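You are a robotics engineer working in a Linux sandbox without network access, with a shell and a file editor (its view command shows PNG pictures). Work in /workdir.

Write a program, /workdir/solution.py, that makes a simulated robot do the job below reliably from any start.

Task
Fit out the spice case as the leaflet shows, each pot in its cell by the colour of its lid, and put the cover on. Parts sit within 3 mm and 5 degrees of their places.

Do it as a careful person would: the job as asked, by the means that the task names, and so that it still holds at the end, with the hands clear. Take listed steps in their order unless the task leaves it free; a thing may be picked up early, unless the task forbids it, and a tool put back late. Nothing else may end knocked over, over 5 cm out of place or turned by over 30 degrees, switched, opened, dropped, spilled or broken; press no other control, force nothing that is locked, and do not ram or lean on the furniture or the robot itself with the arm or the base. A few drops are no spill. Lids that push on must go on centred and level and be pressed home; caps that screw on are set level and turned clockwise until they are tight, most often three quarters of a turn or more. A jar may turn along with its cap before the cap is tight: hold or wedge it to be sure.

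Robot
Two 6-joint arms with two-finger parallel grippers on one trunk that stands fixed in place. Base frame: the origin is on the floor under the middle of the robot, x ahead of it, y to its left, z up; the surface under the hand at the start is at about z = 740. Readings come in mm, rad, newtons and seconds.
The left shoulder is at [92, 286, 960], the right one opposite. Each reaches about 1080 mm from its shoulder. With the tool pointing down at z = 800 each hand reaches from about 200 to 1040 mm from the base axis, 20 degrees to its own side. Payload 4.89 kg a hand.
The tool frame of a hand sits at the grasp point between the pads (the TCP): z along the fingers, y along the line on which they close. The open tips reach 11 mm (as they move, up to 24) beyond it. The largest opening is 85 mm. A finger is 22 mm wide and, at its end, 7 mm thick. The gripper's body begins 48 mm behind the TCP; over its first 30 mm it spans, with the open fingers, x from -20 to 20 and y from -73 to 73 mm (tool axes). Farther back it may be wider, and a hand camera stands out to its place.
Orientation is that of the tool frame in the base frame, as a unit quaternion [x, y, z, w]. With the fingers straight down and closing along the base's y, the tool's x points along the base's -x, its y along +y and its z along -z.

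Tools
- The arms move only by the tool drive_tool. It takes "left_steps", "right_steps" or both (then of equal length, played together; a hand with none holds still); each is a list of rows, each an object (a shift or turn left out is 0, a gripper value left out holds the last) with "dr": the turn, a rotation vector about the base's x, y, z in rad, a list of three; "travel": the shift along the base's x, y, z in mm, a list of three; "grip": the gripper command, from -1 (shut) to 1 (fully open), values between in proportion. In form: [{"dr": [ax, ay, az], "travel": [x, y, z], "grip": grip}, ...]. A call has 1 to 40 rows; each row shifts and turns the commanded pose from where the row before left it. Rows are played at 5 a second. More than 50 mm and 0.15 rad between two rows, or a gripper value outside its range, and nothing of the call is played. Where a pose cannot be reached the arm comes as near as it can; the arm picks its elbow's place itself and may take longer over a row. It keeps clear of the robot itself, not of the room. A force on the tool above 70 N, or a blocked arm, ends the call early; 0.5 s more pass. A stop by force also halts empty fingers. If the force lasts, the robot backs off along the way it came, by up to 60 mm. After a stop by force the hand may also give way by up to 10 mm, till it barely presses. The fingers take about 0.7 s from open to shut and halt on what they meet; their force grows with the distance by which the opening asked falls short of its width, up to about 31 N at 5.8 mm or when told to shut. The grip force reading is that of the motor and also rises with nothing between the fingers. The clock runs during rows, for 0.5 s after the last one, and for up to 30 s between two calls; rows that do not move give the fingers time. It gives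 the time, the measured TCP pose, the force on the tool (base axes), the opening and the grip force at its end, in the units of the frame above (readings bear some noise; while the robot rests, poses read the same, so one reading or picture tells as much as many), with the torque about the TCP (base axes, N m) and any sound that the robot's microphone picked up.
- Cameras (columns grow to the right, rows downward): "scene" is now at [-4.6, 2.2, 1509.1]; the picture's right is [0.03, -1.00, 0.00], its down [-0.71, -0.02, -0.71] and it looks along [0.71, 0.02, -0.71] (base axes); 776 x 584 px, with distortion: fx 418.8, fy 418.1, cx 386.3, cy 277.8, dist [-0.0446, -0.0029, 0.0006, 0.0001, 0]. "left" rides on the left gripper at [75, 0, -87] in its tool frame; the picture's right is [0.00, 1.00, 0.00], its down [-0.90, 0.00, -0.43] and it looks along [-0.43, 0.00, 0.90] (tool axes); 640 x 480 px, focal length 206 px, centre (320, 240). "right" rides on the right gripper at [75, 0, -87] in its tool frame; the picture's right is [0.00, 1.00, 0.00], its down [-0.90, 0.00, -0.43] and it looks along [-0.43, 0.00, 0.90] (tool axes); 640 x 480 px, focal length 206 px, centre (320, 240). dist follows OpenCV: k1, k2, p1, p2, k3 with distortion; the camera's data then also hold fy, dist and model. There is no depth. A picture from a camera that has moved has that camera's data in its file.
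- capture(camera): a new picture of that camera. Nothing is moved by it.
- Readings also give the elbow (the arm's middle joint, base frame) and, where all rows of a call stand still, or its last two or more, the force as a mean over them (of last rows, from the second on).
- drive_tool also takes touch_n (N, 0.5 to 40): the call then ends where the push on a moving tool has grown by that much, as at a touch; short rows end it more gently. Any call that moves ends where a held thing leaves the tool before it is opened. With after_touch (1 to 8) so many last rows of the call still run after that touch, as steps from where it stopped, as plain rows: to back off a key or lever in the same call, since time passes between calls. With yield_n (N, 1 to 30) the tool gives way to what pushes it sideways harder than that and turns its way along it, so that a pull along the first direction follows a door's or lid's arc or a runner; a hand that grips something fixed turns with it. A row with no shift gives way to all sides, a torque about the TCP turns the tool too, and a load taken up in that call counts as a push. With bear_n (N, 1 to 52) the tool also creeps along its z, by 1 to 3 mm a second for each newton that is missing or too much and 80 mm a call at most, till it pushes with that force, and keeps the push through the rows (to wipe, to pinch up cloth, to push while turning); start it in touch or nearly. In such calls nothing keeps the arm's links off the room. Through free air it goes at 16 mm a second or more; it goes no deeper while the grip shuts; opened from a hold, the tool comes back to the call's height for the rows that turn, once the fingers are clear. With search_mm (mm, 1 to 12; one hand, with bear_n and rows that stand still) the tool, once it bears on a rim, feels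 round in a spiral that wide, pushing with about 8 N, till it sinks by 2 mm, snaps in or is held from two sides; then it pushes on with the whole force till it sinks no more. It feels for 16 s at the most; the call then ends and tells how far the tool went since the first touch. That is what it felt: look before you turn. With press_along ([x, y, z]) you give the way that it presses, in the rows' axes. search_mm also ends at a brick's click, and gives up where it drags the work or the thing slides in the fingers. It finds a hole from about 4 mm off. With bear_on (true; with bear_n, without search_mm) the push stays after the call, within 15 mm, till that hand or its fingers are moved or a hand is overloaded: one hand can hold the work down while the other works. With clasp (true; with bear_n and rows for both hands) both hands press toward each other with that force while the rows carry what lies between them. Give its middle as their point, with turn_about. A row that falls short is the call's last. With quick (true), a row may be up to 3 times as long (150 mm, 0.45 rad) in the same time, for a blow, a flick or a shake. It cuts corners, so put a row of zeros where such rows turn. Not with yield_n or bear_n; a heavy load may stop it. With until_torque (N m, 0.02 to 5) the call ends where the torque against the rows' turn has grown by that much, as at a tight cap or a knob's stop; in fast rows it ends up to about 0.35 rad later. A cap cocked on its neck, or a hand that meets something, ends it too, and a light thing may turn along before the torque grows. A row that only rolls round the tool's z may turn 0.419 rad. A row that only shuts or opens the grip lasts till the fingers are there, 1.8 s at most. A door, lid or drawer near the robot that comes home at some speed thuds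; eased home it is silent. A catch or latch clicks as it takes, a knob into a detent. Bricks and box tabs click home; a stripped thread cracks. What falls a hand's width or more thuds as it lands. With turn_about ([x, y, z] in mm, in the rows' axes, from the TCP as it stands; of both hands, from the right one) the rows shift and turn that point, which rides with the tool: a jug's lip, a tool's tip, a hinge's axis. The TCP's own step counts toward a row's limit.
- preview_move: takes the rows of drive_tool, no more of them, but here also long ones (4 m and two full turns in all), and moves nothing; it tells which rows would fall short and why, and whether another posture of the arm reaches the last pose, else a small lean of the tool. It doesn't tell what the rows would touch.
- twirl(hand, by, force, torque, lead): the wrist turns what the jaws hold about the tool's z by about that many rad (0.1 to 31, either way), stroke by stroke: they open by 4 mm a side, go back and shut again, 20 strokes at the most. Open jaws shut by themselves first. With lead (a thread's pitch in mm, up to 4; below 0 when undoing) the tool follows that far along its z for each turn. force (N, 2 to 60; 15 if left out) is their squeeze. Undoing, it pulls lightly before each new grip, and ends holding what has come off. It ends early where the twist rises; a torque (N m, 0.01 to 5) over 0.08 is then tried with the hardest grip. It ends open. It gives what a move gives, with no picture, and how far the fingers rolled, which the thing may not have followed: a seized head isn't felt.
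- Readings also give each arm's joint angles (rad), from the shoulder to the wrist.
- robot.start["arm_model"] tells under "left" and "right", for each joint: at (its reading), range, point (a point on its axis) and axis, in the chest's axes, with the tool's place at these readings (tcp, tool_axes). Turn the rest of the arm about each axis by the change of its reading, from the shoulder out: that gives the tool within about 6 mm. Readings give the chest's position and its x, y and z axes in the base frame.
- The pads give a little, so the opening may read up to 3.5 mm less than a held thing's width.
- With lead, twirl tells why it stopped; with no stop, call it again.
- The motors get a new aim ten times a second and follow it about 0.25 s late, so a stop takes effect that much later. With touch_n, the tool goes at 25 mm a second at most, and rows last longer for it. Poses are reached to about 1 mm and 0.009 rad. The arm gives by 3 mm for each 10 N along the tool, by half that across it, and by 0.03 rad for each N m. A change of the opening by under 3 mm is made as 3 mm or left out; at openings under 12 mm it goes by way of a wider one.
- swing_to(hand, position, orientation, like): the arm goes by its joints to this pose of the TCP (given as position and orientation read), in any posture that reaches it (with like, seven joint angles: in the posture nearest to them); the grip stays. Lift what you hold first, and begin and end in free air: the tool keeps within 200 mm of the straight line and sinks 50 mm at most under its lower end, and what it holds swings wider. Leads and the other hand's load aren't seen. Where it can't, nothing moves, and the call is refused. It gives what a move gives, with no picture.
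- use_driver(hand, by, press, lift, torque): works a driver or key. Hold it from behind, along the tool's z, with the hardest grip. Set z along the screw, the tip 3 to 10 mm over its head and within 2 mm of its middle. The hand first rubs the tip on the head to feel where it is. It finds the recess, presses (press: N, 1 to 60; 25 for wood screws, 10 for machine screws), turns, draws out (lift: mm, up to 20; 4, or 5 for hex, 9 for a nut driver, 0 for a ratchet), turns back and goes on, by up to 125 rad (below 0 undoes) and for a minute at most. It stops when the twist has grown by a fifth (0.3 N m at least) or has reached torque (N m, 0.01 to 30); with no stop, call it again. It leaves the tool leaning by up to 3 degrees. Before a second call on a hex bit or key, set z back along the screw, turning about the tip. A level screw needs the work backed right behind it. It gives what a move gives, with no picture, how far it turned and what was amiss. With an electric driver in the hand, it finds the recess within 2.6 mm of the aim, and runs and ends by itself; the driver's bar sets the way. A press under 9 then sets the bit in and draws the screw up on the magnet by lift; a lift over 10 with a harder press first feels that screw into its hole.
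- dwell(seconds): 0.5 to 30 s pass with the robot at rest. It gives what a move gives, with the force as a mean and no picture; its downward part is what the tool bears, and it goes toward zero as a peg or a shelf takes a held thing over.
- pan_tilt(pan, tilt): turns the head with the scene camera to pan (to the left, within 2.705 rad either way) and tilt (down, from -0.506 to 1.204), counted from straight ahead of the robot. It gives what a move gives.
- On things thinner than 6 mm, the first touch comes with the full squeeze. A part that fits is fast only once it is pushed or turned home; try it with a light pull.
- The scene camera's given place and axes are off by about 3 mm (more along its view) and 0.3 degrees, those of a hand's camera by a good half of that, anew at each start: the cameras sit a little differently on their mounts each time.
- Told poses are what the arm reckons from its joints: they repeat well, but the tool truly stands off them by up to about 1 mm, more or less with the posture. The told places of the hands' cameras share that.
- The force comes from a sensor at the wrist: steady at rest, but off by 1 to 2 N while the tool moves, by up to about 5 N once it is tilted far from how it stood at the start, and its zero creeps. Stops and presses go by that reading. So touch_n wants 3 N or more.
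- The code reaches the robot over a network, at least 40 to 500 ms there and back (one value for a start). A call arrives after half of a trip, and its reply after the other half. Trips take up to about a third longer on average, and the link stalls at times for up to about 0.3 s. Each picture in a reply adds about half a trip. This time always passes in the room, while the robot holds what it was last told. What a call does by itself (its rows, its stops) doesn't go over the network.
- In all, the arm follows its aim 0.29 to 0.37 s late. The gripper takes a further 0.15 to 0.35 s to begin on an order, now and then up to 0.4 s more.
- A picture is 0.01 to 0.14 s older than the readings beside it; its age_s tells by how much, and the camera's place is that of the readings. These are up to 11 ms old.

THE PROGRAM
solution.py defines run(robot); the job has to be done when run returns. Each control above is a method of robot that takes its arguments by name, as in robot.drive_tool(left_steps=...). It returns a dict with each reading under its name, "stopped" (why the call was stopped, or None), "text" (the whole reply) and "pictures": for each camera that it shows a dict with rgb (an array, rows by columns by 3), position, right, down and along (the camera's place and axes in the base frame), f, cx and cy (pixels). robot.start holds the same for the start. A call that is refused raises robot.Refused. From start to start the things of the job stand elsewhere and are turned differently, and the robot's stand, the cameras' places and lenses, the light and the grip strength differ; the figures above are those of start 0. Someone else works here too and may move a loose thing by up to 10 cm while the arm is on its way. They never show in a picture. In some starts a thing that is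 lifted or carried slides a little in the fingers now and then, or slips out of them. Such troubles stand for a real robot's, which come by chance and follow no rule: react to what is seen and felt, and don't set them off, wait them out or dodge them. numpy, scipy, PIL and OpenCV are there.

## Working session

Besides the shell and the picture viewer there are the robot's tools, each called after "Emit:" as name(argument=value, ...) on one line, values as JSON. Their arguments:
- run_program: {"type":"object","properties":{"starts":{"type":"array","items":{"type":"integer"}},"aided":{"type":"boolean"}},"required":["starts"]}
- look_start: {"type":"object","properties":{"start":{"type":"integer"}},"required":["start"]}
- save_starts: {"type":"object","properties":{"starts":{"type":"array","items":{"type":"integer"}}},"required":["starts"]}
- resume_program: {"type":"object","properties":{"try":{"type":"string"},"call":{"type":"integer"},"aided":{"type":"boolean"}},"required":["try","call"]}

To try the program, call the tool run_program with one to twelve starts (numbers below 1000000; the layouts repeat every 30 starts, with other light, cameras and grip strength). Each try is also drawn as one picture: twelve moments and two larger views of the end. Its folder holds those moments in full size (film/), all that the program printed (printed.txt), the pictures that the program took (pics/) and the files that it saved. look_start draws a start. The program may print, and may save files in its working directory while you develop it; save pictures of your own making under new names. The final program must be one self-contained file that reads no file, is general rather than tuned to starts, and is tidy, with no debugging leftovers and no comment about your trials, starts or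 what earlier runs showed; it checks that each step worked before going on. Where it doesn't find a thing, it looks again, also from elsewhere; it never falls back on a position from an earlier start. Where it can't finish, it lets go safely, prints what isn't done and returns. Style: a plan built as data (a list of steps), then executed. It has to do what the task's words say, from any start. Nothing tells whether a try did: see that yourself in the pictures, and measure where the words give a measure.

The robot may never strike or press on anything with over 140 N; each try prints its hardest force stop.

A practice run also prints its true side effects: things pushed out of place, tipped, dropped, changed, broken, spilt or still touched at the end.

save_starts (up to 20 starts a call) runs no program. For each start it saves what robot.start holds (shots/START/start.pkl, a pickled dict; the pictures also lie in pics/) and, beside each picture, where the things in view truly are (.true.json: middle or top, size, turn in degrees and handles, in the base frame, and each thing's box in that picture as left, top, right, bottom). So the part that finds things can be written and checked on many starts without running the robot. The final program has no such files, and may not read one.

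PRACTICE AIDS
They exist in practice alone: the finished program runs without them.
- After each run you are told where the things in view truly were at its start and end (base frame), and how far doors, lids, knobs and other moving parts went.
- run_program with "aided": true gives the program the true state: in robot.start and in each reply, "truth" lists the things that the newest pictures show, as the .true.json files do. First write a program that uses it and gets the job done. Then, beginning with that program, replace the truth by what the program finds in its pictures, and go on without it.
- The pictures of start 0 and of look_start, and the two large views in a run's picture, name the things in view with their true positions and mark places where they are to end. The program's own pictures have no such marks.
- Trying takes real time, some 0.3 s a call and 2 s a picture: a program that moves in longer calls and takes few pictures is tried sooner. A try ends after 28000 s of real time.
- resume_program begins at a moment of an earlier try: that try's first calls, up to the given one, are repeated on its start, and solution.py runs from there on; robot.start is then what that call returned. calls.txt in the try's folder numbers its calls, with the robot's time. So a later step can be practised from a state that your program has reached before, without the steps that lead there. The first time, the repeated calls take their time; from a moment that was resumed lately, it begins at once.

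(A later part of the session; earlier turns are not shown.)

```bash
        raise Trouble(f"the {thing.name} does not go home")

    def check_seat(self, view, thing, place):
        """Whether a view shows a thing in its place in the case."""
        self.track_case(view)
        goal = thing.pose = self.case.pose @ place
        support = fit([view], thing, self.things, play=(3, 3, 1.5, 0.01, 0.02, 0.02))
        return (support > 0.4 and norm((thing.pose - goal)[:3, 3]) < 3
                and norm(turn_between(goal, thing.pose)) < np.radians(5))

    def carry_out(self, step):
        """Do one step of the plan, and see that it is done."""
        for _ in range(8):
            goal = self.case.pose @ step.place
            loose = [part for part in self.things if part.name == step.part and not part.fitted]
            if not loose:
                raise Trouble(f"no {step.part} is in sight")
            thing = min(loose, key=lambda part: (part.pose[2, 3] > TABLE + 10, part.pose[0, 3]))
            how = HANDLING[thing.shape.kind]
            if len(how.turns) == 1 and not thing.headed:
                self.tell_ends(thing)
            carry = self.best_carry(thing, thing.pose, goal, how.seatings)
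            awkward = not carry or carry.cost > 0.7 * how.tilt + 4
            relay = awkward and self.plan_relay(thing, goal, carry.cost - 4 if carry else np.inf)
            if relay:
                carry, spot = relay
                if self.pick_up(thing, carry):
                    self.set_down(carry.arm, spot @ pose(yaw=carry.seating))
            elif not carry:
                raise Trouble(f"no arm can bring the {thing.name} to its place")
            elif self.pick_up(thing, carry):
                place = step.place @ pose(yaw=carry.seating)
                self.insert(carry.arm, place)
                self.let_go(carry.arm)
                thing.fitted = True
                if not self.check_seat(self.look(carry.arm), thing, place):
                    print("SEAT?", thing.name)
                return
        raise Trouble(f"the {step.part} does not stay where it is seen")


def run(robot):
    plan = build_plan()
    bench = Bench(robot, plan)
    bench.find_case()
    bench.survey()
    for step in plan:
        for attempt in range(3):
            try:
                bench.carry_out(step)
                break
            except Trouble as trouble:
                print("TROUBLE", trouble)
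                for arm in bench.arms:
                    if arm.held:
                        bench.look(arm)
                        arm.move(shifted(arm.aim, z=40))
                        bench.look(arm)
                        bench.look()
                        return
                bench.survey()
        else:
            return
    bench.take_over(None)
E
cat > debug.py <<'E'


# ======== development logging, not part of the program
import pickle as _pk, time as _tm
np.set_printoptions(precision=2, suppress=True, linewidth=200)
def _p(T):
    if T is None: return 'None'
    e=Rotation.from_matrix(T[:3,:3]).as_euler('ZYX',degrees=True)
    return '(%.2f %.2f %.2f | %.2f %.1f %.1f)'%(*T[:3,3],*e)
_S={'n':0,'pic':0,'clock':0,'log':[],'sup':0}
def _log(*a): print('[c%d p%d t%.0f]'%(_S['n'],_S['pic'],_S['clock']),*a,flush=True)
class _Rec:
    def __init__(s,r): s.r=r; s.start=r.start; s.Refused=r.Refused; _S['log'].append(('start',{},s.strip(r.start)))
    def strip(s,d):
        d=dict(d); d['pictures']={k:{a:b for a,b in v.items() if a!='rgb'} for k,v in d['pictures'].items()}; return d
    def __getattr__(s,n):
        def f(**kw):
            r=getattr(s.r,n)(**kw); _S['n']+=1; _S['pic']+=len(r['pictures']); _S['clock']=r.get('clock',_S['clock'])
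            _S['log'].append((n,kw,s.strip(r)))
            extra=[l for l in r['text'].split('\n') if not l.startswith(('left','right','chest','head','clock','taken')) and 'as was asked' not in l]
            if extra: _log('TEXT',extra)
            return r
        return f
def _wrap(owner,name,show):
    g=owner if isinstance(owner,dict) else None
    if not (name in g if g else hasattr(owner,name)): return
    f=g[name] if g else getattr(owner,name)
    def w(*a,**k):
        gen=show(*a,**k); next(gen)
        try: r=f(*a,**k)
        except Trouble as e:
            _log('  !',name,e,'sup %.2f'%_S['sup']); raise
        try: gen.send(r)
        except StopIteration: pass
        return r
    if g: g[name]=w
    else: setattr(owner,name,w)
def _on(owner):
    def d(f): _wrap(owner,f.__name__[1:],f)
    return d
@_on(globals())
def _fit(views,thing,*a,**k):
    r=yield; _S['sup']=r
    if 'hook' in _S: _S['hook'](views,thing,r)
@_on(globals())
def _sightings(*a,**k):
    r=yield; _S['merit']=[round(float(m),2) for m,_ in r]
    if len(a[0])>1: _S.setdefault('sv',{})[a[1]]=_S['merit']
@_on(globals())
def _slot_darkness(v,p):
    r=yield; _log('slots %.3f yaw %.0f sup %.2f'%(r,yaw_of(p),_S['sup']))
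@_on(globals())
def _step_evidence(*a):
    r=yield; _log('  step evidence %.2f'%r)
@_on(Bench)
def _find_case(s,*a):
    _S['bench']=s
    yield; _log('case',_p(s.case.pose),'table',_p(s.table.pose),s.table.shape.solids[0].half[:2],'mounts',[(a.mount*[1,1,1,1e3,1e3,1e3]) for a in s.arms],s.head_mount[:3])
@_on(Bench)
def _survey(s,*a):
    t=_tm.process_time(); yield; _log('survey cpu %.1f'%(_tm.process_time()-t))
    for p in s.parts:
        if not p.fitted: _log('   ',p.name,_p(p.pose),_S['sv'].get(p.shape))
@_on(Bench)
def _carry_out(s,step):
    _log('STEP',step.part,_p(step.place)); yield
@_on(Bench)
def _confirm(s,v,t):
    b=t.pose; yield; _log('  confirm',t.name,_p(t.pose),'moved',_p(inv(b)@t.pose),_S['merit'])
@_on(Bench)
def _pick_up(s,t,c):
    _log('  pick',c.arm.side,'cost %.1f'%c.cost,_p(c.pick),c.turn,c.seating); r=yield; _log('  picked',r,c.arm.opening,c.arm.readings[c.arm.side+'_grip_force'])
@_on(Bench)
def _measure_held(s,arm,*a):
    b=arm.grip; yield; _log('  held change',_p(inv(b)@arm.grip),'sup %.2f'%_S['sup'],arm.opening)
@_on(Bench)
def _track_case(s,*a):
    b=s.case.pose; r=yield; _log('  case change',_p(inv(b)@s.case.pose),'sup %.2f'%_S['sup'],r)
@_on(Bench)
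def _line_up(s,arm,t):
    n=_S['n']; yield; _log('  lined',_S['n']-n,_p(inv(t)@arm.held.pose),arm.force,arm.moment)
@_on(Bench)
def _lower(s,arm,g,*a,**k):
    r=yield; _log('  lowered',a,_p(inv(g)@arm.held.pose),arm.force@g[:3,:3],arm.moment@g[:3,:3])
@_on(Bench)
def _set_down(s,arm,spot):
    _log('  set down',_p(spot)); yield
@_on(Bench)
def _check_seat(s,v,t,place):
    r=yield; _log('  seat',t.name,r,_p(inv(s.case.pose@place)@t.pose),'sup %.2f'%_S['sup'])
_run=run
def run(robot):
    t=_tm.time()
    try: _run(_Rec(robot))
    finally:
        _pk.dump(_S['log'],open('calls.pkl','wb')); _log('END real %.0f cpu %.0f'%(_tm.time()-t,_tm.process_time())); print(' '*3000)
E
cat > build.sh <<'E'
#!/bin/sh
cd /workdir; cat src/*.py > solution.py; [ "$1" = clean ] || cat debug.py >> solution.py; python3 -c "import runpy; runpy.run_path('solution.py')"
E
chmod +x build.sh; ./build.sh
```

```text
/dev/vda        252G  1.6G   80G   2% /
```

Emit:
run_program(starts=[2], aided=true)

```text
start 2: the program ran to its end; ended at 319 s after 152 calls; force stops 0; side effects: caddy long is still touched; picture: runs/007_start2/film.png
truly, at the start (base frame, mm): spice case middle [634.0, -86.0, 766.0], turned 159.0 degrees; long divider middle [699.0, 190.0, 776.0], turned -72.0 degrees; long divider middle [729.0, 200.0, 776.0], turned -72.0 degrees; long divider middle [759.0, 210.0, 776.0], turned -72.0 degrees; short divider middle [433.0, -311.0, 776.0], turned -112.0 degrees; short divider middle [463.0, -324.0, 776.0], turned -112.0 degrees; short divider middle [493.0, -336.0, 776.0], turned -112.0 degrees; paprika pot middle [605.0, 211.0, 773.0], turned -177.0 degrees; saffron pot middle [731.0, 457.0, 773.0], turned 40.0 degrees; turmeric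 pot middle [445.0, 234.0, 773.0], turned -122.0 degrees; cardamom pot middle [609.0, 426.0, 773.0], turned -73.0 degrees; fennel pot middle [419.0, 337.0, 773.0], turned 21.0 degrees; juniper pot middle [510.0, 113.0, 773.0], turned -104.0 degrees; sumac pot middle [520.0, 285.0, 773.0], turned -90.0 degrees; mace pot middle [515.0, 349.0, 773.0], turned -107.0 degrees; clove pot middle [429.0, 141.0, 773.0], turned -119.0 degrees
truly, at the end (base frame, mm): spice case middle [635.0, -86.0, 766.0], turned 159.0 degrees; long divider middle [618.0, -130.0, 766.0], turned -21.0 degrees; long divider middle [637.0, -81.0, 766.0], turned -21.0 degrees; long divider middle [655.0, -31.0, 846.0], turned -21.0 degrees; short divider middle [433.0, -311.0, 776.0], turned -112.0 degrees; short divider middle [463.0, -324.0, 776.0], turned -112.0 degrees; short divider middle [493.0, -336.0, 776.0], turned -112.0 degrees; paprika pot middle [605.0, 211.0, 773.0], turned -177.0 degrees; turmeric pot middle [445.0, 234.0, 773.0], turned -122.0 degrees; fennel pot middle [419.0, 337.0, 773.0], turned 21.0 degrees; juniper pot middle [510.0, 113.0, 773.0], turned -104.0 degrees; sumac pot middle [520.0, 285.0, 773.0], turned -90.0 degrees; mace pot middle [515.0, 349.0, 773.0], turned -107.0 degrees; clove pot middle [429.0, 141.0, 773.0], turned -119.0 degrees; nigella pot middle [617.0, 320.0, 773.0], turned 71.0 degrees; caraway pot middle [514.0, 213.0, 773.0], turned -82.0 degrees
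```

```bash
cd /workdir; d=$(ls -d runs/* | tail -1); ls $d; cut -c1-220 $d/printed.txt | head -120
```

```text
calls.pkl
calls.txt
film
film.png
pics
printed.txt
solution.py
[c11 p5 t27] slots 0.363 yaw 159 sup 1.00
[c11 p5 t27] slots -0.151 yaw -111 sup 0.47
[c11 p5 t27] slots -0.268 yaw -21 sup 1.00
[c11 p5 t27] slots 0.160 yaw 69 sup 0.47
[c20 p9 t55] case (634.17 -85.54 739.84 | 158.89 0.0 -0.0) table (738.78 -43.81 740.00 | 0.00 0.0 0.0) [367.5 650. ] mounts [array([-1.05,  1.79, -6.7 , -2.27,  0.11,  1.58]), array([ 0.66, -0.42,  0.48, -1.46,  2.37,  1
[c31 p14 t76]   case change (-2.33 -0.05 0.59 | -0.26 0.0 -0.0) sup 0.95 True
[c31 p14 t76] survey cpu 17.0
[c31 p14 t76]     long divider (727.95 200.78 759.29 | 108.54 0.0 -0.0) [0.35, 0.33, 0.32, 0.3, 0.29, 0.27, 0.15, 0.11]
[c31 p14 t76]     long divider (697.77 190.54 758.97 | 108.53 0.0 -0.0) [0.35, 0.33, 0.32, 0.3, 0.29, 0.27, 0.15, 0.11]
[c31 p14 t76]     long divider (758.10 210.63 759.66 | 108.57 -0.0 -0.0) [0.35, 0.33, 0.32, 0.3, 0.29, 0.27, 0.15, 0.11]
[c31 p14 t76]     short divider (463.08 -324.10 756.67 | 67.60 -0.0 -0.0) [0.6, 0.6, 0.48, 0.27, 0.26, 0.22, 0.2, 0.19, 0.09]
[c31 p14 t76]     short divider (492.83 -336.24 756.76 | 67.61 0.0 -0.0) [0.6, 0.6, 0.48, 0.27, 0.26, 0.22, 0.2, 0.19, 0.09]
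[c31 p14 t76]     short divider (433.45 -312.27 756.00 | 67.52 0.0 0.0) [0.6, 0.6, 0.48, 0.27, 0.26, 0.22, 0.2, 0.19, 0.09]
[c31 p14 t76]     red pot (605.17 210.74 740.44 | 0.00 -0.0 -0.0) [0.37]
[c31 p14 t76]     orange pot (730.11 457.80 740.17 | 0.00 0.0 0.0) [0.65]
[c31 p14 t76]     yellow pot (445.08 233.85 739.40 | -0.00 -0.0 0.0) [0.6]
[c31 p14 t76]     green pot (608.87 426.13 739.96 | -0.00 -0.0 0.0) [0.49]
[c31 p14 t76]     teal pot (417.77 339.16 738.58 | -0.00 -0.0 0.0) [0.44]
[c31 p14 t76]     blue pot (509.67 112.96 740.01 | -0.00 0.0 0.0) [0.44]
[c31 p14 t76]     purple pot (519.47 285.20 739.70 | 0.00 0.0 0.0) [0.57]
[c31 p14 t76]     pink pot (513.94 349.50 739.92 | -0.00 -0.0 0.0) [0.67]
[c31 p14 t76]     brown pot (428.12 141.25 739.16 | 0.00 0.0 0.0) [0.4]
[c31 p14 t76]     black pot (616.69 320.07 740.05 | -0.00 -0.0 0.0) [0.45]
[c31 p14 t76]     grey pot (513.15 213.31 740.03 | 0.00 -0.0 -0.0) [0.37]
[c31 p14 t76]     white pot (606.41 105.55 740.65 | -0.00 0.0 -0.0) [0.57]
[c31 p14 t76]     tube (444.68 -32.09 751.74 | 87.19 -0.0 0.0) [0.23]
[c31 p14 t76]     cover (704.01 -415.71 739.83 | 107.22 0.0 -0.0) [0.33]
[c31 p14 t76] STEP long divider (0.00 47.50 8.00 | 0.00 0.0 0.0)
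[c31 p14 t76]   pick left cost 2.7 (0.00 0.00 38.00 | 0.00 0.0 0.0) 180 180
[c33 p15 t98]   confirm long divider (698.18 190.60 757.82 | -71.55 -0.0 -0.0) moved (0.07 0.41 -1.15 | -0.08 0.0 -0.0) [0.57, 0.48]
[c37 p15 t107]   picked True 8.0 29.1
[c39 p16 t110]   held change (1.53 -0.28 -0.72 | -0.24 -0.9 0.0) sup 0.81 8.0
[c39 p16 t110]   case change (2.56 0.01 -0.27 | 0.29 0.0 -0.0) sup 0.98 True
[c42 p17 t115]   held change (0.44 0.44 -0.30 | 0.19 -0.4 -0.0) sup 0.87 8.0
[c42 p17 t115]   case change (-0.24 -0.27 0.16 | 0.04 0.0 -0.0) sup 0.96 True
[c44 p17 t119]   lined 2 (0.17 -0.26 -0.15 | 0.01 0.0 0.1) [ 0.2  0.  -0.2] [0.   0.02 0.01]
[c45 p17 t123]   lowered () (0.23 -0.13 0.55 | 0.01 -0.3 -0.1) [-0.6  -0.12  0.9 ] [ 0.03 -0.1   0.02]
[c48 p18 t127]   case change (-0.04 0.39 -0.11 | 0.04 0.0 -0.0) sup 0.98 True
[c48 p18 t127]   seat long divider True (0.17 -0.20 0.05 | -0.06 -0.2 0.0) sup 0.96
[c48 p18 t127] STEP long divider (0.00 -5.50 8.00 | 0.00 0.0 0.0)
[c48 p18 t127]   pick left cost 2.8 (0.00 0.00 38.00 | 0.00 0.0 0.0) 180 180
[c50 p19 t131]   confirm long divider (728.54 200.59 757.92 | -71.55 -0.0 0.0) moved (0.37 0.51 -1.37 | -0.09 0.0 -0.0) [0.51, 0.45]
[c54 p19 t140]   picked True 8.0 28.6
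[c56 p20 t144]   held change (1.61 -0.31 -0.18 | -0.27 -0.0 0.0) sup 0.86 8.0
[c56 p20 t144]   case change (-0.12 -0.05 -0.25 | -0.07 0.0 -0.0) sup 1.00 True
[c59 p21 t148]   held change (0.73 0.44 2.68 | 0.17 0.0 -0.0) sup 0.88 8.0
[c59 p21 t148]   case change (0.03 -0.25 -0.01 | 0.07 0.0 -0.0) sup 1.00 True
[c65 p21 t159]   lined 6 (0.23 0.20 -0.03 | -0.31 0.0 -0.0) [-0.4  0.6 -0.6] [-0.09 -0.06  0.  ]
[c66 p21 t163]   lowered () (0.74 -0.04 1.47 | -0.31 0.0 -0.0) [-0.18  0.47  0.4 ] [-0.07 -0.15  0.01]
[c69 p22 t167]   case change (-0.14 -0.07 0.09 | -0.03 0.0 -0.0) sup 1.00 True
[c69 p22 t167]   seat long divider True (-0.01 0.02 -0.45 | -0.10 -0.4 0.0) sup 0.97
[c69 p22 t167] STEP long divider (0.00 -58.50 8.00 | 0.00 0.0 0.0)
[c69 p22 t167]   pick left cost 0.4 (0.00 0.00 38.00 | 0.00 0.0 0.0) 180 180
[c71 p23 t171]   confirm long divider (758.81 210.70 757.88 | -71.63 -0.0 0.0) moved (0.16 0.69 -1.78 | -0.20 -0.0 -0.0) [0.52, 0.45]
[c75 p23 t180]   picked True 8.0 28.7
[c77 p24 t185]   held change (1.06 -0.51 -0.11 | -0.36 -0.7 0.0) sup 0.84 8.0
[c77 p24 t185]   case change (-0.00 0.43 -0.28 | -0.04 0.0 -0.0) sup 0.99 True
[c80 p25 t189]   held change (0.35 0.54 -0.09 | 0.35 -0.2 -0.0) sup 0.93 8.0
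[c80 p25 t189]   case change (-0.09 -0.02 0.09 | 0.05 0.0 -0.0) sup 1.00 True
[c86 p25 t200]   lined 6 (-0.31 0.05 0.33 | 0.03 0.2 0.0) [ 0.2  0.5 -1.1] [-0.08  0.02  0.  ]
[c87 p25 t203]   lowered () (0.34 -0.07 13.64 | 0.03 -0.4 0.0) [-0.7   0.16  0.  ] [-0.02 -0.17  0.  ]
[c88 p25 t204]   lowered (10,) (0.47 -0.13 13.64 | 0.03 -0.4 0.0) [-0.9  0.4  0.8] [-0.06 -0.14  0.01]
[c91 p25 t209]   lined 2 (-0.16 0.06 0.33 | 0.03 0.0 -0.1) [-0.6  0.7 -0.4] [-0.1  -0.08  0.01]
[c92 p25 t212]   lowered () (0.17 0.46 13.94 | 0.03 -0.2 -0.1) [ 0.11 -0.28  0.9 ] [-0.04 -0.08 -0.04]
[c93 p25 t214]   lowered (10,) (0.10 0.45 13.83 | 0.03 -0.1 -0.2) [-0.06 -0.13  1.4 ] [-0.06 -0.07 -0.02]
[c96 p25 t219]   lined 2 (0.27 -0.06 0.23 | -0.08 0.2 -0.1) [ 0.1  1.3 -0.2] [-0.02 -0.01 -0.1 ]
[c97 p25 t222]   lowered () (0.12 -0.63 13.63 | 0.03 0.0 -0.1) [-1.12  0.96  1.2 ] [ 0.01 -0.11 -0.01]
[c98 p25 t224]   lowered (10,) (-0.10 -0.60 13.63 | 0.03 0.0 -0.1) [-0.06  0.73 -0.3 ] [-0.04 -0.05 -0.03]
[c105 p25 t235]   lined 6 (-0.43 -0.18 0.63 | 0.03 0.0 -0.1) [0.2 0.9 0.3] [ 0.12 -0.01 -0.12]
[c106 p25 t238]   lowered () (0.64 -0.41 13.53 | 0.28 -0.1 -0.2) [-0.23  0.88  0.5 ] [-0.08  0.04  0.01]
[c107 p25 t240]   lowered (10,) (0.74 -0.37 13.63 | 0.28 -0.1 -0.2) [-1.08  0.87  1.5 ] [-0.07 -0.17 -0.04]
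[c114 p25 t252]   lined 6 (-0.25 -0.11 -0.46 | 0.14 -0.1 0.2) [0.  0.7 0.1] [-0.08  0.   -0.01]
[c115 p25 t255]   lowered () (-0.40 -0.16 13.64 | 0.14 -0.1 0.2) [-0.43 -0.27  0.  ] [ 0.05 -0.08  0.  ]
[c116 p25 t256]   lowered (10,) (-0.40 -0.16 13.64 | 0.14 -0.1 0.2) [-0.32 -0.01  0.4 ] [-0.01 -0.15  0.01]
[c123 p25 t268]   lined 6 (0.07 -0.23 0.13 | -0.19 0.2 0.3) [-0.5  0.5  0.2] [-0.13 -0.06  0.03]
[c124 p25 t271]   lowered () (1.09 0.55 13.63 | -0.19 0.1 0.2) [-0.8   0.12  1.1 ] [-0.03 -0.15  0.01]
[c125 p25 t273]   lowered (10,) (1.00 0.51 13.63 | -0.19 0.1 0.2) [-0.52  0.23  0.9 ] [-0.03 -0.22  0.02]
[c128 p25 t278]   lined 2 (-0.10 -0.08 -0.47 | 0.03 0.1 -0.2) [0.6 1.8 0.3] [ 0.03  0.02 -0.14]
[c129 p25 t281]   lowered () (-0.37 -0.54 13.63 | 0.28 0.0 -0.3) [-0.59  0.42  0.8 ] [ 0.01 -0.21 -0.07]
[c130 p25 t282]   lowered (10,) (-0.40 -0.45 13.63 | 0.28 0.0 -0.3) [-0.29  0.21  1.3 ] [-0.02 -0.19 -0.04]
[c137 p25 t294]   lined 6 (-0.11 -0.38 0.93 | -0.08 0.1 -0.2) [-0.2  0.9 -0.1] [ 0.03 -0.11 -0.11]
[c138 p25 t297]   lowered () (1.43 -0.74 13.53 | 0.03 0.0 -0.2) [-0.47  1.21  0.9 ] [-0.03  0.05 -0.04]
[c139 p25 t299]   lowered (10,) (1.43 -0.74 13.43 | 0.03 0.0 -0.2) [-1.61  0.56  1.5 ] [-0.05 -0.29 -0.05]
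[c145 p25 t309]   lined 5 (-0.10 0.11 -0.06 | -0.08 -0.2 -0.4) [-0.7  0.4 -0.2] [-0.06 -0.1   0.01]
[c146 p25 t312]   lowered () (-0.34 0.08 13.34 | -0.08 -0.2 -0.2) [ 0.04 -0.09  0.9 ] [-0.03 -0.06  0.02]
[c147 p25 t314]   lowered (10,) (-0.29 -0.09 13.34 | -0.08 -0.2 -0.4) [-1.04 -0.08  1.8 ] [-0.02 -0.23 -0.01]
[c148 p25 t316]   ! carry_out the long divider does not go home sup 1.00
TROUBLE the long divider does not go home
[c152 p28 t317] END real 347 cpu 24
                                                                                                                                                                                                                            
```

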